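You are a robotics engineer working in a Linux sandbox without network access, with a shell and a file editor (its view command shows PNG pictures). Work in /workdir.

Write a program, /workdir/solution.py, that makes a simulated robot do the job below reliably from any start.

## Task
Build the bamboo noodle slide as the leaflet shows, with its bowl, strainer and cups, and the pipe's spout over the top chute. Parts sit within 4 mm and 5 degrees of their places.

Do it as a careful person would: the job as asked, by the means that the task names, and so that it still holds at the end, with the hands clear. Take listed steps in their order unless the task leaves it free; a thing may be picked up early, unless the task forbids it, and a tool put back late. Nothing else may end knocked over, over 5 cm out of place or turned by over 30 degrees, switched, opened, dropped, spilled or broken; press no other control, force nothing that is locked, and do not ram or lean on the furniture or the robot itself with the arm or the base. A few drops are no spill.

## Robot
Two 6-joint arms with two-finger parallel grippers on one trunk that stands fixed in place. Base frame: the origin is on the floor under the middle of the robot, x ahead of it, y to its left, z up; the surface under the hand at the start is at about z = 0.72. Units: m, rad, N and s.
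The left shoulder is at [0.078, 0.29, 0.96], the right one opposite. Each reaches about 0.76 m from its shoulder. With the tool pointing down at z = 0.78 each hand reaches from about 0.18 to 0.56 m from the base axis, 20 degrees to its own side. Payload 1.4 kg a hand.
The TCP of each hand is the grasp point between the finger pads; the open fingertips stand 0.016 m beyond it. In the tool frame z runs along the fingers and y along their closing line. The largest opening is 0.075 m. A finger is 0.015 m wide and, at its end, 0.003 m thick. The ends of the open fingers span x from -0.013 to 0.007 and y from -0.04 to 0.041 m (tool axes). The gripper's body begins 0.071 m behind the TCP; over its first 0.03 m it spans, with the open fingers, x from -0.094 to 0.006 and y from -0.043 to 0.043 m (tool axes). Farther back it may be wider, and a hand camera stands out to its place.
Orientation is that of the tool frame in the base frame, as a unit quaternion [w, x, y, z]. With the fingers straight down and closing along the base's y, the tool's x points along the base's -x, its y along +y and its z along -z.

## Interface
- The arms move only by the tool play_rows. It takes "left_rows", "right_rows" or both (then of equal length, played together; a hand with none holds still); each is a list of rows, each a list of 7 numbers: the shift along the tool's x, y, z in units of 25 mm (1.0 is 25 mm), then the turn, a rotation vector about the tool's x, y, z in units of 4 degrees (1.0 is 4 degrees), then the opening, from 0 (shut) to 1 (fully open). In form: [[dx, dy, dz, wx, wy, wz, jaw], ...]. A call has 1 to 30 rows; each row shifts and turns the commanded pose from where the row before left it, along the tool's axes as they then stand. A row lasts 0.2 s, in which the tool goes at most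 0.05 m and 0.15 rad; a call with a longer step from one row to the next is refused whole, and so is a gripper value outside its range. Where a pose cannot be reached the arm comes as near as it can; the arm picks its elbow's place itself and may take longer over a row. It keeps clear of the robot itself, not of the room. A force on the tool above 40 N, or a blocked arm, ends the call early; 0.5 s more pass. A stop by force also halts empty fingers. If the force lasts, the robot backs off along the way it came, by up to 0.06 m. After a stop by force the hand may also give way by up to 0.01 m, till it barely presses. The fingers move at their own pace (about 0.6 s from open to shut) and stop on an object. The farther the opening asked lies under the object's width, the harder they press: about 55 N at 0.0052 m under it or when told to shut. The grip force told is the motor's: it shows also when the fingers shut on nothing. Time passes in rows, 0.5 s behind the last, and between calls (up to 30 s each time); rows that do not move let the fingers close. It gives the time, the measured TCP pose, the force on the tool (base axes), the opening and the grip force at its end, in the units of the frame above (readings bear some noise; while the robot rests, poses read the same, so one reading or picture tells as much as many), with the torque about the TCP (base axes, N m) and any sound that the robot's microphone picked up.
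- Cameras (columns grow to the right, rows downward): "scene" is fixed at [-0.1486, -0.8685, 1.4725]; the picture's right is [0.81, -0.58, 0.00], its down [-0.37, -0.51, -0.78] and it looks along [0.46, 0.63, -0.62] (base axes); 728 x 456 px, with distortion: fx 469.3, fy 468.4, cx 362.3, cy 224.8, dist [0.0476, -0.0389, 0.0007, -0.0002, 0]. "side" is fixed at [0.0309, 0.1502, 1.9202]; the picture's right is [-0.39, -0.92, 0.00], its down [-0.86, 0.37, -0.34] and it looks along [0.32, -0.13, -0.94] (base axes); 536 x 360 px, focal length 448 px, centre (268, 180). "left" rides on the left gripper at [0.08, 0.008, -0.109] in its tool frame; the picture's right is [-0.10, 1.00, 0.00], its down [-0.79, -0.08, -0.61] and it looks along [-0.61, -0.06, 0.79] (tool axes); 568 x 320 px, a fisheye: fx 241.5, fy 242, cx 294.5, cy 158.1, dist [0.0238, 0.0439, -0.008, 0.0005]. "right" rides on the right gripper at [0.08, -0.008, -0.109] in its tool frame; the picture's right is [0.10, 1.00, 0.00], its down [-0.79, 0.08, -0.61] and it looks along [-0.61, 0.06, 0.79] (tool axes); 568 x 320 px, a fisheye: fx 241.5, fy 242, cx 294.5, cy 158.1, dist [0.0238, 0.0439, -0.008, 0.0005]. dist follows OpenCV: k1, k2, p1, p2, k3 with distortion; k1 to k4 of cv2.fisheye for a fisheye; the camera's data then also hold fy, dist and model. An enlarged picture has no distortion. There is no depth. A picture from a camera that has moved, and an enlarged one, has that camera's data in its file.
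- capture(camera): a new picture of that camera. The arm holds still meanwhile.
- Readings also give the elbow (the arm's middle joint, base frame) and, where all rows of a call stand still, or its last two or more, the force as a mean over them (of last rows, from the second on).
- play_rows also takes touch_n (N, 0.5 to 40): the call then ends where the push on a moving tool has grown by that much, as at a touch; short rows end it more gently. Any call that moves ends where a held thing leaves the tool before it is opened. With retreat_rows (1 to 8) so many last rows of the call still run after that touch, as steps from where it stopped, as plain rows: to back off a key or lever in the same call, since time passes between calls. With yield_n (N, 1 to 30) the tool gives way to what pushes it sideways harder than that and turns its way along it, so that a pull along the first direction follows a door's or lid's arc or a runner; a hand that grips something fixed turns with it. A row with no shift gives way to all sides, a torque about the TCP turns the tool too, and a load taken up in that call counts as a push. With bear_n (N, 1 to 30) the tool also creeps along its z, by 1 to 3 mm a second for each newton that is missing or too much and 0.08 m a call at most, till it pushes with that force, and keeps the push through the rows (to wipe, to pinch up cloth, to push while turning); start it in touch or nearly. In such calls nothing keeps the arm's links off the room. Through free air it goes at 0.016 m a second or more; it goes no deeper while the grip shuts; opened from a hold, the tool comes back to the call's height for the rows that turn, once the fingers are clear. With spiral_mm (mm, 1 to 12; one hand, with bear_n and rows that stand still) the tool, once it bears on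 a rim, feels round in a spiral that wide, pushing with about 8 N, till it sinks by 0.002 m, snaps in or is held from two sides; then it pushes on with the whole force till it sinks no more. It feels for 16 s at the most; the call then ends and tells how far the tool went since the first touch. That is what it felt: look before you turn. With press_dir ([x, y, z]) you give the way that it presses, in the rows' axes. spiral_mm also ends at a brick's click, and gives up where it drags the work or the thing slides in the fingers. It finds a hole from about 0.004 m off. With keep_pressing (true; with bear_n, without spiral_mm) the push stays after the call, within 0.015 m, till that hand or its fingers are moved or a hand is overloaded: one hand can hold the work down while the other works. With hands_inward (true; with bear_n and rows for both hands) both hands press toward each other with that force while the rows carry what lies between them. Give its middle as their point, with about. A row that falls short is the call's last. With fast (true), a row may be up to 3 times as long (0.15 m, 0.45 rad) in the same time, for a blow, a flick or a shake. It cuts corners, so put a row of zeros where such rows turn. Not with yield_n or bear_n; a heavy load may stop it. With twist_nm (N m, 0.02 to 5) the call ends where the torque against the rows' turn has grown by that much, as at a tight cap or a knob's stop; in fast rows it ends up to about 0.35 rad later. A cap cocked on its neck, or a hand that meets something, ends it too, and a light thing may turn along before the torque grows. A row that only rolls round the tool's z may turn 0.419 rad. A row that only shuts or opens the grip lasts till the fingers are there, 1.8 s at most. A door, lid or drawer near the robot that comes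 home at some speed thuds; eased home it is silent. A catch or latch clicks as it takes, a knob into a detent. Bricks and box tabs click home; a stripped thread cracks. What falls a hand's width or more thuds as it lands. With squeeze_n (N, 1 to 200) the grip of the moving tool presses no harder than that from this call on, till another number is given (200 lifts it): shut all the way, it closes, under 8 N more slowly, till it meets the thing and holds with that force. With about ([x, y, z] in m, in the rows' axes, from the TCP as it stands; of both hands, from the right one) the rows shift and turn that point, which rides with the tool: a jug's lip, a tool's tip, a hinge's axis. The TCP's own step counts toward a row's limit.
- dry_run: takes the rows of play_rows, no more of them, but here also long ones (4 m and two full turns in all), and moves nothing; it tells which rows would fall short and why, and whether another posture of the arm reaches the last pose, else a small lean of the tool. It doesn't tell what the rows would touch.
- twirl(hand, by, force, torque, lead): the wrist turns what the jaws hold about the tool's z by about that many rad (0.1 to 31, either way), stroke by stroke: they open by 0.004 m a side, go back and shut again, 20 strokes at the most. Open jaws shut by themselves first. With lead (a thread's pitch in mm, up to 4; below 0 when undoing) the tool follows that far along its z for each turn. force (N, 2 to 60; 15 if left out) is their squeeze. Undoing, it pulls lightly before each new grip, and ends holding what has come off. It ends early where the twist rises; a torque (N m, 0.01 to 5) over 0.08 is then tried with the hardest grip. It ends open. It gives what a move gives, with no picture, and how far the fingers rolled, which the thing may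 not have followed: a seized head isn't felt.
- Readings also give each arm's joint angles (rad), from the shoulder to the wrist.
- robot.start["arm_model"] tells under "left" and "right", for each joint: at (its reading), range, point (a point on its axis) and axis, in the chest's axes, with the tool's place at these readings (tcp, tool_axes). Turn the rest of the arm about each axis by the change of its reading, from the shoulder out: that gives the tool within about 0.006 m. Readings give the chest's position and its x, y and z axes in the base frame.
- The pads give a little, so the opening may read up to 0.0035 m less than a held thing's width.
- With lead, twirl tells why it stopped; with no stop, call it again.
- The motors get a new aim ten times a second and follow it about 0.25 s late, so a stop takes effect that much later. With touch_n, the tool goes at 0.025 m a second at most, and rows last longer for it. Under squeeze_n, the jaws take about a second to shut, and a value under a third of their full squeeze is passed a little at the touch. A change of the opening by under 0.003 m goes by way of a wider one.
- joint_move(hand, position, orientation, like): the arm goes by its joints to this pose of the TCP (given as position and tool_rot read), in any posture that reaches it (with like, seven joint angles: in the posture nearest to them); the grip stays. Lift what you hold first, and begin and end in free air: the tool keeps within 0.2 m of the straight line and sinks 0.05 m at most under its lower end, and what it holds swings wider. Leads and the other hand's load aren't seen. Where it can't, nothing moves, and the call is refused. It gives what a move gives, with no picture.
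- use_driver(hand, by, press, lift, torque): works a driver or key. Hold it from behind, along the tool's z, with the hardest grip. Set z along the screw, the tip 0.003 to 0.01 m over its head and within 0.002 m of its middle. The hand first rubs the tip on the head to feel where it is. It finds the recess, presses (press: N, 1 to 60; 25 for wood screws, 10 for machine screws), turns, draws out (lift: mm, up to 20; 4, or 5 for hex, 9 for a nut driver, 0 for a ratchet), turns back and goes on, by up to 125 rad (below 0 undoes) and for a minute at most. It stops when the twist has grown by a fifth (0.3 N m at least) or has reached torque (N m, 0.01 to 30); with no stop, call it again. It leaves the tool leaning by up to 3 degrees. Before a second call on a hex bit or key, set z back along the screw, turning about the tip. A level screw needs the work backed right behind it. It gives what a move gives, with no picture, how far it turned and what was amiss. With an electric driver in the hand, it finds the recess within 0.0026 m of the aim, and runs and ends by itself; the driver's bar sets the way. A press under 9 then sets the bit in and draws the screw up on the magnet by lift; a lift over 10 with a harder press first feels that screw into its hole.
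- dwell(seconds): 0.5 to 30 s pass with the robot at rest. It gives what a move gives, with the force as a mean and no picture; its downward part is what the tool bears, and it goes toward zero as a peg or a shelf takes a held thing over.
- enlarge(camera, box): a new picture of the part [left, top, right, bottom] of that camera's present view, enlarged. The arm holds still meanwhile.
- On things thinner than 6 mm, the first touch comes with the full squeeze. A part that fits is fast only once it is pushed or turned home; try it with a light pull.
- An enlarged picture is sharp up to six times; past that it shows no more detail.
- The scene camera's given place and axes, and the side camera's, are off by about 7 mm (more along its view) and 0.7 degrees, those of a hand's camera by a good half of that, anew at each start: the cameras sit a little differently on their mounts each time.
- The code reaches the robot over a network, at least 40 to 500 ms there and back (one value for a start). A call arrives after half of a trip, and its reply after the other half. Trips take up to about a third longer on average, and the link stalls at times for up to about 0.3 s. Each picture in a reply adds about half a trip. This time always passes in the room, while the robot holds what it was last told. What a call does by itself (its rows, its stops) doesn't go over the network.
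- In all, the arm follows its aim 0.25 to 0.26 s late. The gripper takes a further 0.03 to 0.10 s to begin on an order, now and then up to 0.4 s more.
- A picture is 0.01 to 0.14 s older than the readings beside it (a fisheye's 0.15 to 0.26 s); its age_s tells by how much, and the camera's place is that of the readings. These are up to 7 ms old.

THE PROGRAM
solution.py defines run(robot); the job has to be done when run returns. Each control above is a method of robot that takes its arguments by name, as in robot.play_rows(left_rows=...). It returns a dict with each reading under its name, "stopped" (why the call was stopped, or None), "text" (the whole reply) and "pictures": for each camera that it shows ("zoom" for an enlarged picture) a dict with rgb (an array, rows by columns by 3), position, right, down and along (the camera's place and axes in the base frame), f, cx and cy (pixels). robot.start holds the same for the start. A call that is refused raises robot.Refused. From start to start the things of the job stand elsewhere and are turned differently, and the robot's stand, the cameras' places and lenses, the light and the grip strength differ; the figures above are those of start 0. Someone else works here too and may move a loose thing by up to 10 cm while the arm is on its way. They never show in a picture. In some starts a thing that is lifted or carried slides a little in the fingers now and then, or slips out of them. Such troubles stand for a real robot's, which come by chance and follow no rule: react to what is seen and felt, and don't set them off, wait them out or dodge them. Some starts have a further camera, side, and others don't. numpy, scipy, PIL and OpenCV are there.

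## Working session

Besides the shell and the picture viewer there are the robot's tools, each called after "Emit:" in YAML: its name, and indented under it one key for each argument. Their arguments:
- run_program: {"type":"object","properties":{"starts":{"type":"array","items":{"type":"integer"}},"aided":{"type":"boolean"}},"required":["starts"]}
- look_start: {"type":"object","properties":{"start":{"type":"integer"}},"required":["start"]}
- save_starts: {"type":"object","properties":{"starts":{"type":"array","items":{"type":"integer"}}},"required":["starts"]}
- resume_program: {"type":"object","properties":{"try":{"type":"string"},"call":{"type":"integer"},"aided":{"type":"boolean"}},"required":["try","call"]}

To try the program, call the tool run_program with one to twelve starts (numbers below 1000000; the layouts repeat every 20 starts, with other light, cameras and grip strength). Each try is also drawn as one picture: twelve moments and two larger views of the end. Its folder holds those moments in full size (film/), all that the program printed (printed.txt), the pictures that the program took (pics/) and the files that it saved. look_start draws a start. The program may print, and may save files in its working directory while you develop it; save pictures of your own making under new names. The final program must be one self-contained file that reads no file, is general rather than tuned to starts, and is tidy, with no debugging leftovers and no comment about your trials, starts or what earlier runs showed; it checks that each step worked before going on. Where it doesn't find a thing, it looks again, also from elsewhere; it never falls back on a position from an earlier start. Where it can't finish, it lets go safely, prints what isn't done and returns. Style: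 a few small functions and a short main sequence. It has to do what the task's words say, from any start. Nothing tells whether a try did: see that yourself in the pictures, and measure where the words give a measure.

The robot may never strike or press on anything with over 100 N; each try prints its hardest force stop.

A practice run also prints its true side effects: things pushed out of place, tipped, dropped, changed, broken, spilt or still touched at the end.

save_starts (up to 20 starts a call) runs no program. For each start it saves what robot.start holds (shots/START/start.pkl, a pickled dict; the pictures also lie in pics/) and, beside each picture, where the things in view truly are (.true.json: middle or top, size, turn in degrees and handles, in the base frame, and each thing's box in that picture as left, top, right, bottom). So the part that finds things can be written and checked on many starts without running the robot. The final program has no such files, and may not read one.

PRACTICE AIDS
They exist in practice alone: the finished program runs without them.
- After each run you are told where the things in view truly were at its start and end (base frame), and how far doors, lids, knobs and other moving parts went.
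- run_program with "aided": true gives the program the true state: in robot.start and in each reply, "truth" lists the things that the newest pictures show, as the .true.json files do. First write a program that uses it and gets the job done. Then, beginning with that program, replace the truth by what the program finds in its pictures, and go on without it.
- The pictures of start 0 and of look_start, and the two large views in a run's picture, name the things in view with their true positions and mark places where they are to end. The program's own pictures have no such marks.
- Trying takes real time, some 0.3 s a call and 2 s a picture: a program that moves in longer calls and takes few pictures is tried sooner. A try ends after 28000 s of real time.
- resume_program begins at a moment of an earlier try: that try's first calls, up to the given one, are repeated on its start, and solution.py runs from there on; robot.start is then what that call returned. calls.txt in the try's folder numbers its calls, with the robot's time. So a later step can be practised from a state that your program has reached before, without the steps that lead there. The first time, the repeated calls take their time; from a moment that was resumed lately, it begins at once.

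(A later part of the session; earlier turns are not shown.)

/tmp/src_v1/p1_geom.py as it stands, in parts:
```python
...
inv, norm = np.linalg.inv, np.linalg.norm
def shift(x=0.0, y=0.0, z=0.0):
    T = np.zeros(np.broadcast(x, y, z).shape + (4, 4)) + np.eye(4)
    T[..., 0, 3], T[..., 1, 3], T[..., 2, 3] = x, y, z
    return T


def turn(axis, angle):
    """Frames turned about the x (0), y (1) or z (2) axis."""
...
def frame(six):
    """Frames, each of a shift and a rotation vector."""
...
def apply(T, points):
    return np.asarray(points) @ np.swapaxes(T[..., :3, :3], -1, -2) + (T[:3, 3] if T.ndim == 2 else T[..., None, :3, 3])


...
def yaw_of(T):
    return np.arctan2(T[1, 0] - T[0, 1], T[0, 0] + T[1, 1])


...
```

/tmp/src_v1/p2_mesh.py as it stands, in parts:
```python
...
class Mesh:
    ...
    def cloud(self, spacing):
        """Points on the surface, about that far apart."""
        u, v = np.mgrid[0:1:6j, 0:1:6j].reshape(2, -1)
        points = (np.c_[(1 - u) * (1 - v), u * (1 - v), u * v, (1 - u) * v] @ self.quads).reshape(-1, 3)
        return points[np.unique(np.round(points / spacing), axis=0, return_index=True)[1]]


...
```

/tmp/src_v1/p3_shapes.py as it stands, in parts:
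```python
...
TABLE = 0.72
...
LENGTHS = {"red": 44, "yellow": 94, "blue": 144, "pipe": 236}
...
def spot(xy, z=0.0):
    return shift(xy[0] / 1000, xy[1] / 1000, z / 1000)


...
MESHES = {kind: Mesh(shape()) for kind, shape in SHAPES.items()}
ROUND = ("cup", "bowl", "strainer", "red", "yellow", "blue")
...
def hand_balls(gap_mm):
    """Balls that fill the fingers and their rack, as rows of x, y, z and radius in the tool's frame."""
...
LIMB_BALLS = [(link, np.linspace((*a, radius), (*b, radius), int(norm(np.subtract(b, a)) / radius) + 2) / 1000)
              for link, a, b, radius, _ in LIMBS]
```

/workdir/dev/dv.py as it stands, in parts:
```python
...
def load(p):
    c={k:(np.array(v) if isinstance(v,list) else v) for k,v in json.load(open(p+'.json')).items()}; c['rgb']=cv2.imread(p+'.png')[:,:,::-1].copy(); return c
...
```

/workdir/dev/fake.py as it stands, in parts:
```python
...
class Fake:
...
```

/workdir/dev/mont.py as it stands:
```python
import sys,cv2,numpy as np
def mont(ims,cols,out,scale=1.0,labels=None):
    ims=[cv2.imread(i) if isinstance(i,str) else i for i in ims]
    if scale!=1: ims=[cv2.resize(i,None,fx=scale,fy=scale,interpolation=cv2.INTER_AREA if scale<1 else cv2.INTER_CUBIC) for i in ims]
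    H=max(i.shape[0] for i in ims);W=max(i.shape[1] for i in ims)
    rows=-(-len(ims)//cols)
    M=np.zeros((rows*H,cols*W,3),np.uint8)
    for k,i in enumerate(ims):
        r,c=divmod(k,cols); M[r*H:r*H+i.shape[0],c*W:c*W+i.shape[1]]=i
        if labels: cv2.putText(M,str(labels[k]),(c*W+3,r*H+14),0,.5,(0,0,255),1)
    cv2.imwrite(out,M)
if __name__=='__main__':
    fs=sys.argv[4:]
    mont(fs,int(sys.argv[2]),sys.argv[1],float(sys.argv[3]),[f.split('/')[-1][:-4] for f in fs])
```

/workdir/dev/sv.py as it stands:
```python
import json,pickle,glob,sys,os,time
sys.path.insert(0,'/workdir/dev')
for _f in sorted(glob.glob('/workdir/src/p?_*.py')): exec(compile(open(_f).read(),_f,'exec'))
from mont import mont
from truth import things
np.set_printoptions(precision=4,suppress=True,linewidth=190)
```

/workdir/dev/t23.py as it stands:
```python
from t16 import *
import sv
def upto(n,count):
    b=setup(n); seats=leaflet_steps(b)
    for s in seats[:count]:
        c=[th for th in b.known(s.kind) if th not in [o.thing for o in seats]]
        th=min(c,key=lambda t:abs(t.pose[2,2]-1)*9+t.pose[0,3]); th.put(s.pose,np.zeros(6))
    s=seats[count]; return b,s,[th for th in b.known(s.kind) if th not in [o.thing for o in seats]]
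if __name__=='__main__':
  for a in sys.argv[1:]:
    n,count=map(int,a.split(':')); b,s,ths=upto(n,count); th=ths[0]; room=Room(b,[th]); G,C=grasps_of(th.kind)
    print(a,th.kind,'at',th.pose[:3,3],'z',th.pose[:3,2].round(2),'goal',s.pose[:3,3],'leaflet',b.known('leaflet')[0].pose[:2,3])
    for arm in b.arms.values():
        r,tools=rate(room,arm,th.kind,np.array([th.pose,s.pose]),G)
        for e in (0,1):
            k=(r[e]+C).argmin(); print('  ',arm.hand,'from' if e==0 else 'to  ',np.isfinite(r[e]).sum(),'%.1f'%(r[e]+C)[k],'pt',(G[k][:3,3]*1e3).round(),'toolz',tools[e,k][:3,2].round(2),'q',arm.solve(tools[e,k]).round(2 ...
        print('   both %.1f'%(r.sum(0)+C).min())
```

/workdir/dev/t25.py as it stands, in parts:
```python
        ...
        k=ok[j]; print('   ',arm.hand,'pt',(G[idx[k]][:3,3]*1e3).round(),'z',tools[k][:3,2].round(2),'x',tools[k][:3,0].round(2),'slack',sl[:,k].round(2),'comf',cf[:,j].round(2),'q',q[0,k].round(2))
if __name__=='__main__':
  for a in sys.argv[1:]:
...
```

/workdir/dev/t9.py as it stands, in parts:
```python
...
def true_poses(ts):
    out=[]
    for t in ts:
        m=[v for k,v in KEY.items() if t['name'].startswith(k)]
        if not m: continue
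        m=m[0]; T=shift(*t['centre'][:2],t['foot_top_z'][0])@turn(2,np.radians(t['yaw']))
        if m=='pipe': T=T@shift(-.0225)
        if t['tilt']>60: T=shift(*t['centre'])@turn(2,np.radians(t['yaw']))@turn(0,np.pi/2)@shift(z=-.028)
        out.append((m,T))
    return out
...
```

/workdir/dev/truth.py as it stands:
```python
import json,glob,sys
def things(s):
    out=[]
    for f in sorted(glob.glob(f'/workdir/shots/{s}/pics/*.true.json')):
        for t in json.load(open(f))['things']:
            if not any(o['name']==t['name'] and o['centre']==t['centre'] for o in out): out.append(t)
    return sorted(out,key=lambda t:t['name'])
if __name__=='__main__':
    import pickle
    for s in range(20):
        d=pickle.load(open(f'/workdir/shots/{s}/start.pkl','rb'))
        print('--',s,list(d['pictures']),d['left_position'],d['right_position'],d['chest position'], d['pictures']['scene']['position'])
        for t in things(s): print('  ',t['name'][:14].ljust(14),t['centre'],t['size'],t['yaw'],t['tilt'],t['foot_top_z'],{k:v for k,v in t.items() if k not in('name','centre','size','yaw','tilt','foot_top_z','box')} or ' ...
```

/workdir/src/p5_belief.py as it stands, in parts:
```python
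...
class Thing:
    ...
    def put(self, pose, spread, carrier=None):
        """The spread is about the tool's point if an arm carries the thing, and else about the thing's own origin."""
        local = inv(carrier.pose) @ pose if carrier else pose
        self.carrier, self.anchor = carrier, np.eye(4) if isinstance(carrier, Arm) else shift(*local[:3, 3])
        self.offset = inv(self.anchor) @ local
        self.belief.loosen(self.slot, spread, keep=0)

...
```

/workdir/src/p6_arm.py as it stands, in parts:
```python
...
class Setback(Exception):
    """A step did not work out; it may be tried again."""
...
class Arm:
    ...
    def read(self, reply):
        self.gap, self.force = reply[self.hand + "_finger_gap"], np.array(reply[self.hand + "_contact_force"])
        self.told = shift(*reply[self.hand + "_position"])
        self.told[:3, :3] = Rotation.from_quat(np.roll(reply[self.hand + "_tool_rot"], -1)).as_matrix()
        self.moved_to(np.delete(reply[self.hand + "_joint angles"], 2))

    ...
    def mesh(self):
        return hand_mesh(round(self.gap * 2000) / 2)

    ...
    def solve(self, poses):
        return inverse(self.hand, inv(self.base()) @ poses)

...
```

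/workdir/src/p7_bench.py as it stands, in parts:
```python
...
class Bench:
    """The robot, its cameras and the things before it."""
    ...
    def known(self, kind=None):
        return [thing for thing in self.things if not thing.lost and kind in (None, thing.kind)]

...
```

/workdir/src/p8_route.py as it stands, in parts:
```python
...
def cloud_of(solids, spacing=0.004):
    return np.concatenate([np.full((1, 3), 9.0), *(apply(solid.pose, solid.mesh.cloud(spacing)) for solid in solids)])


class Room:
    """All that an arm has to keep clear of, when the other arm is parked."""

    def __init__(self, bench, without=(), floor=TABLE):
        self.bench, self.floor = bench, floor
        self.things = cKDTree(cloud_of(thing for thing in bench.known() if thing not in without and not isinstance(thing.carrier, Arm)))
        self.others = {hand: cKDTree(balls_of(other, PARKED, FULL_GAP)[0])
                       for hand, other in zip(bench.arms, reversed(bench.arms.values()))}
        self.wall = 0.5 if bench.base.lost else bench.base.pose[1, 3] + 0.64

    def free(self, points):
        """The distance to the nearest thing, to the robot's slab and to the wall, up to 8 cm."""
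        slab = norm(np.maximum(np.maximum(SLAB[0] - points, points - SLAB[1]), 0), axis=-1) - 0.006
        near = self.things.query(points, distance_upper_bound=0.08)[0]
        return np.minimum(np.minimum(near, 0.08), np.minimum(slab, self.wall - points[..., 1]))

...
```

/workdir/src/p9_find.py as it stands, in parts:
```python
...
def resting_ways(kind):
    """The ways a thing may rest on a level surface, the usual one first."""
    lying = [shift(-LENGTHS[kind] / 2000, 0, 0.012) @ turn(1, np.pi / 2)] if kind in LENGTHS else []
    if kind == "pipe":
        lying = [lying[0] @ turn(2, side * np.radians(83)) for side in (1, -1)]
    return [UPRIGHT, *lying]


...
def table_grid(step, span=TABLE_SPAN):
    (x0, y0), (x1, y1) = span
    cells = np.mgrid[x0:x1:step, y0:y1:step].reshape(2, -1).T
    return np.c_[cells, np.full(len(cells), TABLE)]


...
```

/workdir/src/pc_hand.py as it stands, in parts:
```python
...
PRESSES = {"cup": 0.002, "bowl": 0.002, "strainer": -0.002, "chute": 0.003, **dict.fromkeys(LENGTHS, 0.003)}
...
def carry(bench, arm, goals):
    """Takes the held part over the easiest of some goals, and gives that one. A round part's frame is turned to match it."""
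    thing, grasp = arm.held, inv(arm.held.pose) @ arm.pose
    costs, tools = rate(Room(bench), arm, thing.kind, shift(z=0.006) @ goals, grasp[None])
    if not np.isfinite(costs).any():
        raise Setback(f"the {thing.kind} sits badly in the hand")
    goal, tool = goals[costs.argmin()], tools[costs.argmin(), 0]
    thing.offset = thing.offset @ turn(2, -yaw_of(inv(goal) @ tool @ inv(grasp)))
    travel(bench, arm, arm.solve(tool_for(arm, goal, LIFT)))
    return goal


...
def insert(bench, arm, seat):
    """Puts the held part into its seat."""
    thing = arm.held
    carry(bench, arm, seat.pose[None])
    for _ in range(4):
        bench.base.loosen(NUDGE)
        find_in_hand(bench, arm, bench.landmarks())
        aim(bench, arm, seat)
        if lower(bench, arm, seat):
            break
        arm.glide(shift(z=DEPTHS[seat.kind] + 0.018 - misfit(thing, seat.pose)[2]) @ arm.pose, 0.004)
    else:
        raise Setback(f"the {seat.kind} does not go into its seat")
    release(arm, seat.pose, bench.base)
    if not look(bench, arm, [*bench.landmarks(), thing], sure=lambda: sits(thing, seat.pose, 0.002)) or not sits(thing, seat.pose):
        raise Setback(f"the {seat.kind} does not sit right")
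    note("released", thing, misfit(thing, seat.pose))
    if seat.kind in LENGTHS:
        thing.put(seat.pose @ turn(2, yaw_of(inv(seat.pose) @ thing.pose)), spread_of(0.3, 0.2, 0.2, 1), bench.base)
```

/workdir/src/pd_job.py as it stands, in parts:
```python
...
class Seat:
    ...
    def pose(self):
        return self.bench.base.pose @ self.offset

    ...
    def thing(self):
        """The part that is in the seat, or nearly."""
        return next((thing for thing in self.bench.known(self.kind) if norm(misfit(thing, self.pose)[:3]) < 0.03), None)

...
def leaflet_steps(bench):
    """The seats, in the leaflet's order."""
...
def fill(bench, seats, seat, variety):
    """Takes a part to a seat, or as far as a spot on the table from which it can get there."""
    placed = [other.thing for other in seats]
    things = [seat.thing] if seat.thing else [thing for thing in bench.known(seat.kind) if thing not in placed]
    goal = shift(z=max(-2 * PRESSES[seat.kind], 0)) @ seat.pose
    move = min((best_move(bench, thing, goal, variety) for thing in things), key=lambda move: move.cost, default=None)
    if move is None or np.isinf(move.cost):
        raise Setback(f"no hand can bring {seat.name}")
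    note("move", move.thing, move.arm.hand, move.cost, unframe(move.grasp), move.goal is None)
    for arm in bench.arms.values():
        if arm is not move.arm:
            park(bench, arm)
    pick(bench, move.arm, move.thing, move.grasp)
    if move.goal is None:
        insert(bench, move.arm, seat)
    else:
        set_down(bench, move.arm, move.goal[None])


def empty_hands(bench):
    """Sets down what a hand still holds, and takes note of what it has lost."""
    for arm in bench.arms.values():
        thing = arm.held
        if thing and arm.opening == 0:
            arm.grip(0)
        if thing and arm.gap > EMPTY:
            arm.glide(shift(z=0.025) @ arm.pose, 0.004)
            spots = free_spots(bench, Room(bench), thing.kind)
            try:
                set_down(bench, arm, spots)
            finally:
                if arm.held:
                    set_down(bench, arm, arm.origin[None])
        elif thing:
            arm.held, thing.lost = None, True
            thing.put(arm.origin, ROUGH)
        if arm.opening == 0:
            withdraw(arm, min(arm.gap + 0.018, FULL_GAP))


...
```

View /workdir/shots/14/pics/000_scene.png

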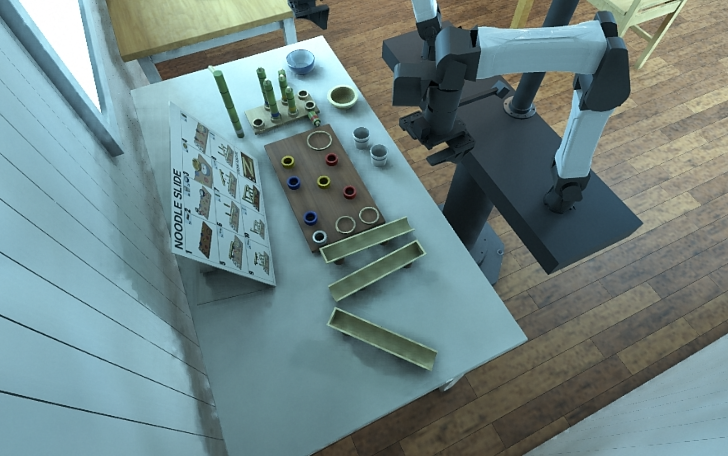

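```bash
cd /workdir; rm -rf /tmp/src_v2; cp -r src /tmp/src_v2; cat > src/pb_plan.py <<'E'
# ---------------------------------------------------------------- choosing a hand and a grasp

WIDTHS = {"cup": 0.052, "bowl": 0.005, "strainer": 0.010, "chute": 0.046, **dict.fromkeys(LENGTHS, 0.024)}
OPENINGS = {kind: max(width + 0.015, 0.024) for kind, width in WIDTHS.items()}
# Ranges of where along a part it is pinched and how deep between the pads (mm), and of the tool's tilt and roll (degrees).
PINCHES = {"cup": [(47, 47), (-3, -3), (-60, 30), (0, 0)], "bowl": [(35, 35), (3, 3), (-60, 30), (-8, -8)],
           "strainer": [(30, 30), (8, 10.5), (-60, 30), (-4, -4)], "chute": [(-100, 60), (1, 1), (-60, 30), (-45, 45)],
           **{kind: [(max(top - 110, 32), top - 7), (2, 12), (-90, 45), (0, 0)] for kind, top in LENGTHS.items()}}
WALLS = {"bowl": 45.3, "strainer": 44.8}
BACK_OFF, LIFT = 0.065, 0.04
SPINS = turn(2, np.arange(24) * np.pi / 12)
# Costs of moves.
EASY, FAIR, HARD, HOPELESS = 2.2, 6, 10, 25
Move = collections.namedtuple("Move", "cost arm thing grasp goal")


def cheapest(moves):
    return min(moves, key=lambda move: move.cost, default=Move(np.inf, None, None, None, None))


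@functools.cache
def surface_of(kind):
    return cKDTree(MESHES[kind].cloud(0.002))


def pinches(kind, shares):
    """Tool frames in a part's frame, each from five numbers between 0 and 1, and how awkward each is."""
    low, high = np.transpose(PINCHES[kind])
    place, depth, tilt, roll = (low + shares[:, :4] * (high - low)).T
    yaw = np.pi * (np.round(shares[:, 4]) if kind in ("chute", *WALLS) else 2 * shares[:, 4])
    point, costs = (0, WALLS.get(kind, 0), place), (tilt / 110) ** 2 + np.maximum(depth - 4, 0) / 12
    if kind == "chute":
        point, depth = (place, 0, 46.5 - 0.0875 * place), depth - np.abs(roll) / 7
        costs += (roll / 24) ** 2 + ((place + 20) / 70) ** 2
    frames = (shift(*(p / 1000 for p in point)) @ turn(0, np.radians(roll)) @ turn(2, yaw) @ turn(0, np.pi)
              @ turn(1, np.radians(tilt)) @ shift(0.002 - depth / 5000, 0, -depth / 1000))
    balls = np.concatenate([hand_balls(round(OPENINGS[kind] * 1000)), *(balls for link, balls in LIMB_BALLS if link == 5)])
    gaps = surface_of(kind).query(apply(frames, balls[:, :3]), eps=0.05, distance_upper_bound=0.045)[0] - balls[:, 3]
    return frames, np.where((gaps > 0.003 + 0.04 * norm(balls[:, :3], axis=1)).all(1), costs, np.inf)


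def rate(room, arm, kind, poses, grasps):
    """For each pose of a part and each grasp: the cost of coming in, holding and lifting, and the tool's frame."""
    tools = poses[:, None, None] @ (SPINS if kind in ROUND else SPINS[:1])[:, None] @ grasps
    q = arm.solve(np.array([tools @ shift(z=-BACK_OFF), tools @ shift(z=-0.4 * BACK_OFF), tools, shift(z=LIFT) @ tools]))
    slack, costs = arm.slack(q).min(0), np.full(tools.shape[:3], np.inf)
    q = q[:, slack > 0.01]
    comfort = np.concatenate([room.comfort(arm, q[:3], OPENINGS[kind]), room.comfort(arm, q[2:], WIDTHS[kind])]).min(0)
    costs[slack > 0.01] = np.maximum(comfort, 0.25) ** -2 + 60 * np.maximum(0.25 - comfort, 0)
    costs += (0.12 / np.clip(slack, 0.01, 0.4)) ** 2
    return costs.min(1), np.take_along_axis(tools, costs.argmin(1)[:, None, :, None, None], 1)[:, 0]


def good_grasps(bench, room, arm, kind, poses):
    """A dozen grasps that suit a part at all these poses, and their costs: drawn by chance, then bettered step by step."""
    def judged(shares):
        frames, costs = pinches(kind, shares)
        clear = np.isfinite(costs)
        rated, tools = rate(room, arm, kind, poses, frames[clear])
        frames[clear], costs[clear] = inv(poses[0]) @ tools[0], costs[clear] + rated.sum(0)
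        return frames, costs

    brood = 3 if kind in ROUND else 20
    shares = np.clip(bench.dice.uniform(-0.1, 1.1, (40 if kind in ROUND else 1500, 5)), 0, 1)
    frames, costs = judged(shares)
    keep = np.argsort(costs * bench.dice.uniform(1, 1.5, len(costs)))[:12]
    for size in 0.12, 0.08, 0.05, 0.03:
        if EASY < costs[keep].min() < np.inf:
            shares = np.clip(shares[keep] + bench.dice.normal(0, size, (brood + 1, 12, 5)) * np.sign(np.arange(brood + 1))[:, None, None], 0, 1)
            shares = shares.reshape(-1, 5)
            frames, costs = judged(shares)
            keep = costs.reshape(-1, 12).argmin(0) * 12 + np.arange(12)
    return frames[keep], costs[keep]


def free_spots(bench, room, thing):
    """Poses on open parts of the table: upright, and lying too for a thing that lies."""
    cells, spots = table_grid(0.04), []
    cells = cells[np.all([bench.safe.find_simplex(cells[:, :2] + (dx, 0)) >= 0 for dx in (-0.015, 0.015)], 0)]
    for way in resting_ways(thing.kind)[:None if thing.pose[2, 2] < 0.5 else 1]:
        poses = (shift(*cells.T)[:, None] @ SPINS[::2] @ way).reshape(-1, 4, 4)
        poses = poses[room.free(apply(poses, thing.mesh.cloud(0.02))).min(1) > 0.035]
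        spots += list(bench.dice.permutation(poses)[:30 if thing.kind in ROUND else 400])
    return np.reshape(spots, (-1, 4, 4))


def legs(bench, room, thing, pose, spots):
    """For each spot, the easiest move of a thing between a pose and that spot."""
    moves = []
    for arm in bench.arms.values():
        grasps, costs = good_grasps(bench, room, arm, thing.kind, pose[None])
        grasps, costs = grasps[costs.argsort()[:max((costs < HOPELESS).sum(), 1)]], np.sort(costs)[:max((costs < HOPELESS).sum(), 1)]
        totals = rate(room, arm, thing.kind, spots, grasps)[0] + costs
        moves.append([Move(total.min(), arm, thing, grasps[total.argmin()], spot) for total, spot in zip(totals, spots)])
    return [cheapest(pair) for pair in zip(*moves)]


def direct_move(bench, thing, goal, variety):
    room, moves = Room(bench, [thing]), []
    for arm in bench.arms.values():
        grasps, costs = good_grasps(bench, room, arm, thing.kind, np.array([thing.pose, goal]))
        moves += [Move(cost + bench.dice.uniform(0, variety), arm, thing, grasp, None) for grasp, cost in zip(grasps, costs)]
    return cheapest(moves)


def staging_move(bench, thing, goal):
    """The easiest move of a thing to a spot from which it can be taken on to its goal; the cost is that of both moves."""
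    room = Room(bench, [thing])
    spots = free_spots(bench, room, thing)
    return cheapest(first._replace(cost=first.cost + second.cost + 2)
                    for first, second in zip(*(legs(bench, room, thing, pose, spots) for pose in (thing.pose, goal))))


def clearing_move(bench, thing, loose):
    """A move that takes the nearest loose neighbour of a thing out of the way."""
    def distance(pose):
        return norm(pose[..., :2, 3] - thing.pose[:2, 3], axis=-1)

    for other in sorted((other for other in loose if 0 < distance(other.pose) < 0.13), key=lambda other: distance(other.pose)):
        room = Room(bench, [other])
        spots = free_spots(bench, room, other)
        move = cheapest(legs(bench, room, other, other.pose, spots[distance(spots) > 0.16]))
        if move.cost < FAIR:
            return move


def best_move(bench, things, goal, loose, variety):
    """The next move towards getting one of some things to a goal: straight there, to a spot, or of a thing that is in the way."""
    move = cheapest(direct_move(bench, thing, goal, variety) for thing in things)
    if move.cost > FAIR + variety:
        move = cheapest([move, *(staging_move(bench, thing, goal) for thing in things)])
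    if move.cost > HARD + variety + (FAIR if move.goal is not None else 0):
        move = next(filter(None, (clearing_move(bench, thing, loose) for thing in things)), move)
    return move


E
python - <<'E'
import re
p='/workdir/src/pd_job.py'; s=open(p).read()
old=s[s.index('    placed = [other.thing'):s.index('    note("move"')]
new='''    placed = [other.thing for other in seats]
    loose = [thing for thing in bench.known() if thing.kind in WIDTHS and thing not in placed]
    things = [seat.thing] if seat.thing else [thing for thing in loose if thing.kind == seat.kind]
    move = best_move(bench, things, shift(z=max(-2 * PRESSES[seat.kind], 0)) @ seat.pose, loose, variety)
    if move.cost > HOPELESS:
        raise Setback(f"no hand can bring {seat.name}")
'''
s=s.replace(old,new).replace('free_spots(bench, Room(bench), thing.kind)','free_spots(bench, Room(bench), thing)').replace('''                for _ in range(4):
                    if not seat.filled''','''                for _ in range(7):
                    if not seat.filled''').replace('"""Takes a part to a seat, or as far as a spot on the table from which it can get there."""','"""Takes a part to a seat, or makes a move that prepares for it."""')
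open(p,'w').write(s)
p='/workdir/src/pc_hand.py'; s=open(p).read()
s=s.replace('    if not np.isfinite(costs).any():','    if not (costs < 2 * HOPELESS).any():')
open(p,'w').write(s)
p='/workdir/src/p8_route.py'; s=open(p).read()
s=s.replace('near = self.things.query(points, distance_upper_bound=0.08)[0]','near = self.things.query(points, eps=0.05, distance_upper_bound=0.08)[0]')
open(p,'w').write(s)
E
cat > dev/t16.py <<'E'
from fake import *
def note(*a): pass
def setup(n):
    r=Fake(n); b=Bench(r)
    for k,T in r.parts: t=next(t for t in b.things if t.lost and t.kind==k); t.put(T,np.zeros(6)); t.lost=False
    b.base=b.known('base')[0]; b.safe=Delaunay([*(t.pose[:2,3] for t in b.known()),*cloud_of([b.base],0.05)[1:,:2]]); return b
if __name__=='__main__':
  for n in map(int,sys.argv[1:]):
    b=setup(n); seats=leaflet_steps(b); out=[]; t=time.time()
    for s in seats:
        for _ in range(7):
            placed=[o.thing for o in seats]; loose=[th for th in b.known() if th.kind in WIDTHS and th not in placed]; ths=[th for th in loose if th.kind==s.kind]; t0=time.time()
            m=best_move(b,ths,shift(z=max(-2*PRESSES[s.kind],0))@s.pose,loose,0)
            if m.cost>HOPELESS: out.append('%s:FAIL%.0f'%(s.kind,m.cost)); m=Move(0,None,ths[0],None,None); break
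            out.append('%s:%s%.1f%s%s'%(m.thing.kind[:3],m.arm.hand[0],m.cost,'' if m.goal is None else '>' if m.goal[2,2]>.5 else '_','(%.0fs)'%(time.time()-t0) if time.time()-t0>5 else ''))
            if m.goal is None: break
            m.thing.put(m.goal,np.zeros(6))
        m.thing.put(s.pose,np.zeros(6))
    print(n,'%.0fs'%(time.time()-t),*out,flush=True)
E
cd dev; export OMP_NUM_THREADS=1; python t16.py 3 4 > /tmp/a.txt 2>&1 & python t16.py 8 14 > /tmp/b.txt 2>&1; wait; cat /tmp/a.txt /tmp/b.txt
```

```text
3 192s cup:l1.5(11s) cup:l1.5 bow:r1.4 str:r4.5(22s) red:r1.8(11s) red:r1.7(12s) chu:l2.0(18s) yel:r1.7(19s) yel:r2.0(12s) chu:l5.9>(12s) chu:r2.3(10s) blu:r3.6(20s) blu:r2.6(12s) chu:r8.9>(12s) chu:r4.3(6s) pip:r5.6>(7s) pip:l2.0
4 228s cup:l1.4(12s) cup:l1.5(11s) bow:r1.4 str:r4.5(27s) red:r2.0(25s) red:r4.6(22s) chu:l1.6(9s) yel:r1.8(11s) yel:r1.7(16s) chu:l2.3(10s) blu:r5.5>(35s) blu:l1.7(12s) blu:r6.9(23s) chu:l4.2 pip:r6.5>(6s) pip:l2.1
8 271s cup:l1.4(16s) cup:l1.5(5s) bow:r1.4 str:r4.6(26s) red:l1.7(25s) blu:r1.8>(42s) blu:r1.8>(43s) red:r2.6(20s) chu:l1.9(12s) yel:r1.6(6s) yel:r1.6 chu:r2.0(16s) blu:r2.1(14s) blu:r2.1 chu:l7.4>(9s) chu:r3.6(12s) pip:r5.6>(9s) pip:l2.1(7s)
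14 222s cup:l1.4(14s) cup:l1.5(5s) bow:r1.4 str:r4.6(23s) red:r1.7(19s) yel:r1.7>(26s) red:FAIL64 chu:l1.8(22s) yel:r1.5(5s) yel:r1.6 chu:l3.4(21s) blu:r2.6(29s) blu:r2.2(8s) chu:r5.9(5s) pip:r5.9>(11s) pip:l2.1
```

```bash
cd /workdir/dev; export OMP_NUM_THREADS=1; ps aux --sort=-%cpu | head -5; cat > t26.py <<'E'
from t16 import *
import cProfile,pstats
b=setup(3); seats=leaflet_steps(b)
loose=[th for th in b.known() if th.kind in WIDTHS]
pr=cProfile.Profile(); pr.enable()
m=best_move(b,b.known('red'),seats[4].pose,loose,0); m=best_move(b,b.known('chute'),seats[6].pose,loose,0)
pr.disable(); pstats.Stats(pr).sort_stats('tottime').print_stats(12)
print(len(hand_balls(39)),sum(len(x) for _,x in LIMB_BALLS))
E
python t26.py | tail -25
```

```text
USER       PID %CPU %MEM    VSZ   RSS TTY      STAT START   TIME COMMAND
root      3462  0.2  0.0      0     0 ?        I    15:18   0:18 [kdamond.0]
root         1  0.2  0.3  65264 13284 ?        S<Ll 12:27   0:35 /process_api --firecracker-init --addr 0.0.0.0:2024 --max-ws-buffer-size 32768 --block-local-connections --log-vsock-port 5002 --control-vsock-port 5001 --listen-vsock-port 2024 --tcp-readiness-only --auth-required
root        43  0.0  0.0      0     0 ?        SN   12:27   0:02 [khugepaged]
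         21702 function calls (21692 primitive calls) in 37.298 seconds

   Ordered by: internal time
   List reduced from 175 to 12 due to restriction <12>

   ncalls  tottime  percall  cumtime  percall filename:lineno(function)
       30   34.832    1.161   34.928    1.164 /workdir/src/p8_route.py:31(free)
       15    1.086    0.072    1.107    0.074 /workdir/src/pb_plan.py:26(pinches)
       30    0.605    0.020   35.629    1.188 /workdir/src/p8_route.py:37(gaps)
      477    0.271    0.001    0.271    0.001 {method 'reduce' of 'numpy.ufunc' objects}
       21    0.145    0.007    0.145    0.007 {method 'argsort' of 'numpy.ndarray' objects}
      415    0.081    0.000    0.082    0.000 /workdir/src/p1_geom.py:55(apply)
        5    0.040    0.008    0.226    0.045 /workdir/src/p8_route.py:24(__init__)
       30    0.030    0.001   35.893    1.196 /workdir/src/p8_route.py:46(comfort)
       70    0.024    0.000    0.047    0.001 /workdir/src/p1_geom.py:78(links)
      495    0.024    0.000    0.025    0.000 /workdir/src/p1_geom.py:30(turn)
       15    0.020    0.001    0.027    0.002 /workdir/src/p1_geom.py:93(inverse)


122 39
```

```bash
cd /workdir/dev; export OMP_NUM_THREADS=1; cat > t26.py <<'E'
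from t16 import *
import sv
b=setup(3); seats=leaflet_steps(b); Q=[]
old=Room.free
def free(self,p): Q.append(p.reshape(-1,3)); return old(self,p)
Room.free=free
th=b.known('red')[0]; room=Room(b,[th])
good_grasps(b,room,b.arms['right'],'red',np.array([th.pose,seats[4].pose]))
P=np.concatenate(Q); print(len(P),[len(q) for q in Q]); P=P[:400000]
C=room.things.data; print(len(C))
for kw in [{},dict(balanced_tree=False),dict(balanced_tree=False,compact_nodes=False),dict(balanced_tree=False,compact_nodes=False,leafsize=64),dict(leafsize=64)]:
    t=time.time(); T=cKDTree(C,**kw); t1=time.time(); d=T.query(P,eps=.05,distance_upper_bound=.08)[0]; print(kw,'%.2f %.2f'%(t1-t,time.time()-t1))
for eps in .2,.5:
    t1=time.time(); e=T.query(P,eps=eps,distance_upper_bound=.08)[0]; print(eps,time.time()-t1,np.percentile((np.minimum(e,.08)-np.minimum(d,.08)),[50,99,100]))
from scipy.ndimage import distance_transform_edt
t=time.time(); low=np.array([.1,-.9,TABLE-.01]); step=.008; shape=(100,200,44)
idx=np.clip(((C-low)/step).astype(int),0,np.array(shape)-1); own=np.full(shape,-1); own[tuple(idx.T)]=np.arange(len(C))
near=own[tuple(distance_transform_edt(own<0,return_distances=False,return_indices=True))]; t1=time.time()
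k=near[tuple(np.clip(((P-low)/step).astype(int),0,np.array(shape)-1).T)]; e=norm(P-C[k],axis=1); t2=time.time()
m=e<.02; e[m]=T.query(P[m])[0]; print(t1-t,t2-t1,time.time()-t2,m.mean(),np.percentile((np.minimum(e,.08)-np.minimum(d,.08)),[0,50,99,100]))
E
python t26.py | tail -25
```

```text
400890 [240534, 160356]
47869
{} 0.01 2.30
{'balanced_tree': False} 0.01 2.02
{'balanced_tree': False, 'compact_nodes': False} 0.01 0.45
{'balanced_tree': False, 'compact_nodes': False, 'leafsize': 64} 0.01 0.38
{'leafsize': 64} 0.01 1.71
0.2 1.3422937393188477 [0.     0.     0.0068]
0.5 0.9569714069366455 [0.     0.0011 0.0153]
0.04978036880493164 0.027989625930786133 0.00894784927368164 0.01459 [-0.0006  0.      0.0043  0.012 ]
```

```bash
cd /workdir; python - <<'E'
p='/workdir/src/p8_route.py'; s=open(p).read()
s=s.replace('''class Room:''','''def tree_of(points):
    return cKDTree(points, leafsize=48, balanced_tree=False, compact_nodes=False)


class Room:''').replace('self.things = cKDTree(','self.things = tree_of(').replace('{hand: cKDTree(','{hand: tree_of(').replace('points, eps=0.05, distance','points, distance')
open(p,'w').write(s)
p='/workdir/src/pb_plan.py'; s=open(p).read()
s=s.replace('return cKDTree(MESHES','return tree_of(MESHES').replace('eps=0.05, ','')
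open(p,'w').write(s)
E
cd dev; export OMP_NUM_THREADS=1; cat > t27.py <<'E'
from t23 import *
b,s,ths=upto(14,5); th=[t for t in b.known('red') if t.pose[2,2]<.5][0]; print(th.pose.round(3), len(ths))
for t in b.known('base')+b.known('holder')+b.known('yellow'): print(t.kind,t.pose[:3,3],np.degrees(yaw_of(t.pose)))
print([t for t in things(14) if t['tilt']>60])
for drop in [], b.known('yellow'), b.known('yellow')+b.known('blue'), b.known('yellow')+b.known('blue')+b.known('holder'):
    room=Room(b,[th,*drop]); t=time.time(); G,C=good_grasps(b,room,b.arms['right'],'red',th.pose[None]); k=C.argmin(); T=th.pose@G[k]
    print(len(drop),np.sort(C).round(1),T[:3,3],T[:3,2].round(2),time.time()-t)
E
python t27.py
```

```text
[[ 0.998 -0.     0.07   0.448]
 [ 0.07   0.    -0.998 -0.301]
 [ 0.     1.     0.     0.732]
 [ 0.     0.     0.     1.   ]] 1
base [ 0.527 -0.09   0.72 ] -90.0
holder [ 0.533 -0.408  0.72 ] -89.0
yellow [ 0.504 -0.379  0.734] -89.0
yellow [ 0.505 -0.437  0.734] -89.0
[{'name': 'short red banded post', 'centre': [0.45, -0.329, 0.732], 'size': [0.024, 0.024, 0.056], 'yaw': 4.0, 'tilt': 90, 'foot_top_z': [0.718, 0.746], 'box': [87, 136, 107, 150]}]
0 [27.8 31.8 34.5 35.5 52.7 56.9 69.  69.9 70.6 75.2 82.7  inf] [ 0.447  -0.3373  0.7433] [ 0.31  0.02 -0.95] 1.200674295425415
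2 [ 6.7  7.1  7.3  7.8 14.2 19.3 27.1 28.5 37.8 42.2 59.3 63.4] [ 0.4492 -0.3338  0.7433] [ 0.1   0.01 -1.  ] 1.3849756717681885
4 [ 3.3  4.1  4.5  4.7  5.2  6.3 12.8 14.2 16.2 25.3 29.8 47.2] [ 0.4511 -0.3339  0.744 ] [-0.06 -0.   -1.  ] 1.2094669342041016
5 [ 2.3  2.4  2.4  2.5  2.5  2.9  2.9  3.9  4.  12.6 12.8 40.4] [ 0.4506 -0.3377  0.744 ] [ 0.  0. -1.] 0.9874396324157715
```

```bash
cd /workdir; python - <<'E'
import cv2,json,glob
ims=[]
for s in (14,4):
  for c in ('scene','side','right'):
    f=f'shots/{s}/pics/000_{c}'
    try: ts=json.load(open(f+'.true.json'))['things']
    except: continue
    for t in ts:
        if t['tilt']>60 and 'post' in t['name']:
            l,tp,r,b=t['box']; im=cv2.imread(f+'.png'); x,y=(l+r)//2,(tp+b)//2; im=cv2.copyMakeBorder(im,50,50,50,50,0)[y:y+100,x:x+100]; ims.append(cv2.resize(im,(400,400),interpolation=cv2.INTER_CUBIC)); print(s,c,t)
cv2.imwrite('v/m.png',cv2.hconcat(ims))
E
```

```text
14 scene {'name': 'short red banded post', 'centre': [0.45, -0.329, 0.732], 'size': [0.024, 0.024, 0.056], 'yaw': 4.0, 'tilt': 90, 'foot_top_z': [0.718, 0.746], 'box': [308, 111, 321, 126]}
14 side {'name': 'short red banded post', 'centre': [0.45, -0.329, 0.732], 'size': [0.024, 0.024, 0.056], 'yaw': 4.0, 'tilt': 90, 'foot_top_z': [0.718, 0.746], 'box': [357, 176, 375, 187]}
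14 right {'name': 'short red banded post', 'centre': [0.45, -0.329, 0.732], 'size': [0.024, 0.024, 0.056], 'yaw': 4.0, 'tilt': 90, 'foot_top_z': [0.718, 0.746], 'box': [375, 125, 407, 142]}
4 scene {'name': 'short red banded post', 'centre': [0.439, -0.211, 0.732], 'size': [0.024, 0.024, 0.056], 'yaw': -135.0, 'tilt': 90, 'foot_top_z': [0.718, 0.746], 'box': [313, 275, 330, 297]}Traceback (most recent call last):
  File "<stdin>", line 10, in <module>
KeyError: 'box'
```

View /workdir/v/m.png

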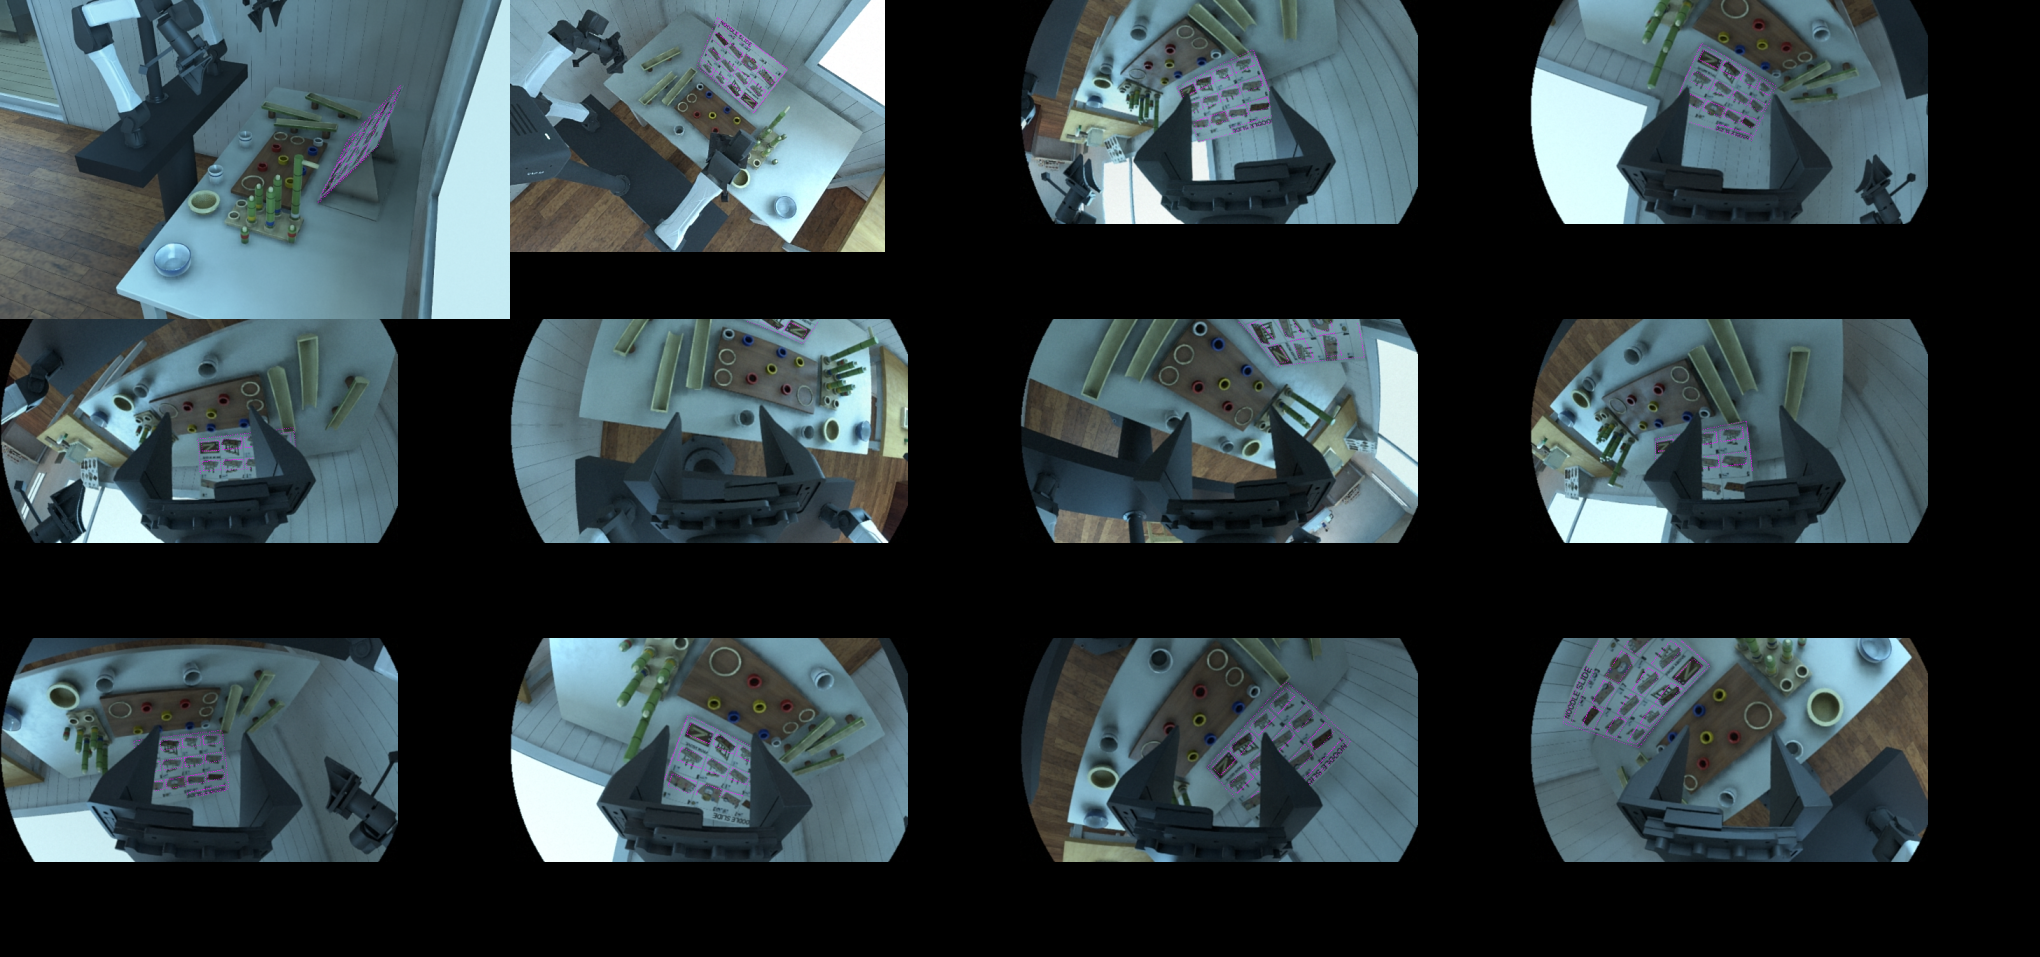

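```bash
cd /workdir; python - <<'E'
import cv2,json,glob
ims=[]
for s in (14,4):
  for c in ('scene','side','right'):
    f=f'shots/{s}/pics/000_{c}'
    try: ts=json.load(open(f+'.true.json'))['things']
    except: continue
    for t in ts:
        if t['tilt']>60 and 'post' in t['name'] and 'box' in t:
            l,tp,r,b=t['box']; im=cv2.imread(f+'.png'); x,y=(l+r)//2,(tp+b)//2; im=cv2.copyMakeBorder(im,40,40,40,40,0)[y:y+80,x:x+80]; ims.append(cv2.resize(im,(320,320),interpolation=cv2.INTER_CUBIC))
cv2.imwrite('v/m.png',cv2.hconcat(ims))
E
```

```text
(no output)
```

View /workdir/v/m.png

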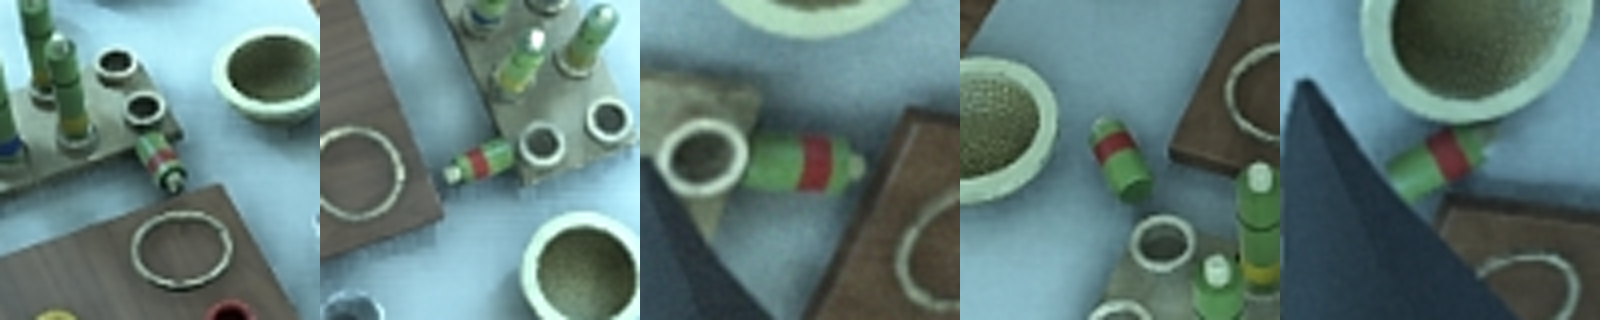

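```bash
cd /workdir; python - <<'E'
p='/workdir/dev/t9.py'; s=open(p).read()
s=s.replace("turn(0,np.pi/2)@shift(z=-.028)","turn(0,np.pi/2*(-1 if t['yaw']==4 else 1))@shift(z=-.028)")
open(p,'w').write(s)
p='/workdir/src/pb_plan.py'; s=open(p).read()
s=s.replace("0 < distance(other.pose) < 0.13","0 < distance(other.pose) < 0.15").replace("distance(spots) > 0.16","distance(spots) > 0.17")
open(p,'w').write(s)
E
cd dev; export OMP_NUM_THREADS=1; python t16.py 14 0 1 2 3 4 5 6 7 8 > /tmp/a.txt 2>&1 & python t16.py 9 10 11 12 13 15 16 17 18 19 > /tmp/b.txt 2>&1; wait; cat /tmp/a.txt /tmp/b.txt
```

```text
14 71s cup:l1.4 cup:l1.5 bow:r1.4 str:r4.6(6s) red:r1.7(8s) yel:r1.7>(16s) red:FAIL67 chu:l1.8 yel:r1.5 yel:r1.5 chu:l3.4(5s) blu:r2.2 blu:r1.8 chu:r5.9 pip:r5.2
0 52s cup:l1.5(7s) cup:r2.5(9s) bow:r1.4 str:r5.3 red:r1.5 red:l1.7 chu:l1.8(5s) yel:r1.6 yel:r1.8 chu:l2.0 blu:r1.5 blu:r1.6 chu:r3.8 pip:r5.4> pip:l1.7
1 41s cup:l1.4 cup:l1.8 bow:r1.4 str:r4.7(5s) red:r1.8(7s) red:r4.7 chu:l1.6(5s) yel:r1.9 yel:r1.9 chu:l2.1 blu:r2.1 blu:r1.9 chu:l3.8 pip:r5.6> pip:l2.1
2 30s cup:l1.4 cup:l1.5 bow:r1.4 str:r4.6 red:r1.6 red:r1.9 chu:r1.7 yel:r1.6 yel:r2.1 chu:l2.3 blu:r1.7 blu:r1.6 chu:l3.4 pip:r6.3> pip:l2.1
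3 56s cup:l1.5 cup:l1.5 bow:r1.4 str:r4.5 red:r1.8 red:r1.7 chu:l2.0 yel:r1.7(6s) yel:r2.0 chu:l5.9> chu:r2.3 blu:r3.6(8s) blu:r2.6 chu:r8.9> chu:r4.3 pip:r5.6> pip:l2.0
4 62s cup:l1.4 cup:l1.5 bow:r1.4 str:r4.5 red:r2.0(6s) red:r4.6(6s) chu:l1.6 yel:r1.8 yel:r1.7 chu:l2.3 blu:r5.5>(13s) blu:l1.7 blu:r6.9(8s) chu:l4.2 pip:r6.5> pip:l2.1
5 52s cup:l1.4 cup:l1.4 bow:r1.4 str:r5.1(6s) red:r1.7 red:r1.7 chu:l1.5 yel:l2.0 yel:r2.0 chu:l2.8 blu:l2.3(12s) blu:r2.4(5s) chu:l2.5 pip:r5.3> pip:l1.7
6 63s cup:r1.5(6s) cup:l2.4(6s) bow:r1.4 str:r7.0(11s) red:r1.7 red:r1.7 chu:l1.5 yel:r1.6(8s) yel:r2.4(9s) chu:l2.1 blu:r1.6 blu:r1.8 chu:l2.6 pip:r5.4> pip:l1.8
7 50s cup:l1.5 cup:r1.6 bow:r1.4 str:r4.9 red:l1.7 red:r1.6 chu:l2.1 yel:r2.0(5s) yel:r5.9>(8s) yel:r1.6 chu:r2.3 blu:r3.2(6s) blu:r6.9>(6s) blu:r2.1 chu:l4.7 pip:r6.0> pip:l2.1
8 60s cup:l1.4 cup:l1.5 bow:r1.4 str:r4.6 red:l1.7 blu:r1.8>(10s) blu:r1.8>(12s) red:r2.6 chu:l1.9 yel:r1.6 yel:r1.6 chu:r2.0 blu:r2.1 blu:r2.1 chu:l7.4> chu:r3.6 pip:r5.6> pip:l2.1
9 59s cup:l1.4 cup:l1.5 bow:r1.4 str:r4.7(5s) red:r1.8 red:r1.7 chu:l1.6 yel:r2.0(7s) yel:r1.8 chu:l2.1 blu:r5.3>(16s) blu:l1.7 blu:r2.6 chu:l3.2 pip:r6.2> pip:l2.1
10 68s cup:l1.4 cup:l1.5 bow:r1.4 str:r5.0(11s) red:r1.9(7s) red:l2.1(7s) chu:l1.7(7s) yel:r1.9 yel:r1.7(6s) chu:l2.7(5s) blu:r3.2(7s) blu:r2.1 chu:l6.5> chu:l2.8 pip:l2.2
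11 51s cup:l1.4 cup:l1.5 bow:r1.4 str:r4.7(6s) red:l1.7(6s) red:r3.0 chu:l1.7 yel:r1.6(7s) yel:r3.0(5s) chu:l2.5 blu:r2.3(7s) blu:r2.0 chu:l4.7 pip:r1.9
12 43s cup:l1.4 cup:l1.5 bow:r1.4 str:r4.7 red:l1.7 red:r1.5 chu:l1.7 yel:r1.6 yel:r2.0 chu:l2.3(6s) blu:r3.1(7s) blu:r2.4 chu:l7.2> chu:l2.7 pip:r6.0> pip:l1.9
13 33s cup:l1.4 cup:r1.7 bow:r1.4 str:r4.7 red:r1.5 red:r1.6 chu:r1.6 yel:r2.0(5s) yel:r3.3 chu:l4.8 blu:r1.8 blu:r2.0 chu:l3.8 pip:r2.1
15 29s cup:r1.5 cup:r1.5 bow:r1.7 str:r7.2(10s) red:r1.8 red:r2.0 chu:l3.7 yel:r1.6 yel:r1.6 chu:l2.1 blu:r1.7 blu:r1.6 chu:l2.1 pip:r1.7
16 59s cup:l1.4 cup:l1.4 bow:r1.4 str:r4.5(6s) red:r1.9(8s) red:r1.7 chu:l1.5 yel:r1.6(6s) yel:r2.1 chu:l2.5 blu:l2.7(8s) blu:r2.7 chu:l3.3 pipe:FAILinf
17 62s cup:l1.5 cup:r1.7 bow:r1.7 str:r4.9(7s) red:l1.8 red:r2.2 chu:l1.6(5s) yel:r1.6(13s) yel:r2.7(6s) chu:l1.9 blu:l2.9(8s) blu:r2.1 chu:l2.9 pip:r5.3> pip:l2.0
18 47s cup:l1.5 cup:l1.5 bow:r1.4 str:r5.0 red:r2.0 red:r1.6 chu:l2.2 yel:r1.8 yel:r1.9 chu:l3.1 blu:r5.3>(14s) blu:l2.0 blu:r3.0 chu:l6.9 pipe:FAILinf
19 30s cup:r1.4 cup:l1.5 bow:r1.4 str:r4.9(5s) red:r1.8 red:r2.0 chu:l1.9 yel:r2.0 yel:r1.8 chu:r2.0 blu:r1.7 blu:r2.1 chu:l5.8> chu:r2.1 pip:r1.8
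```

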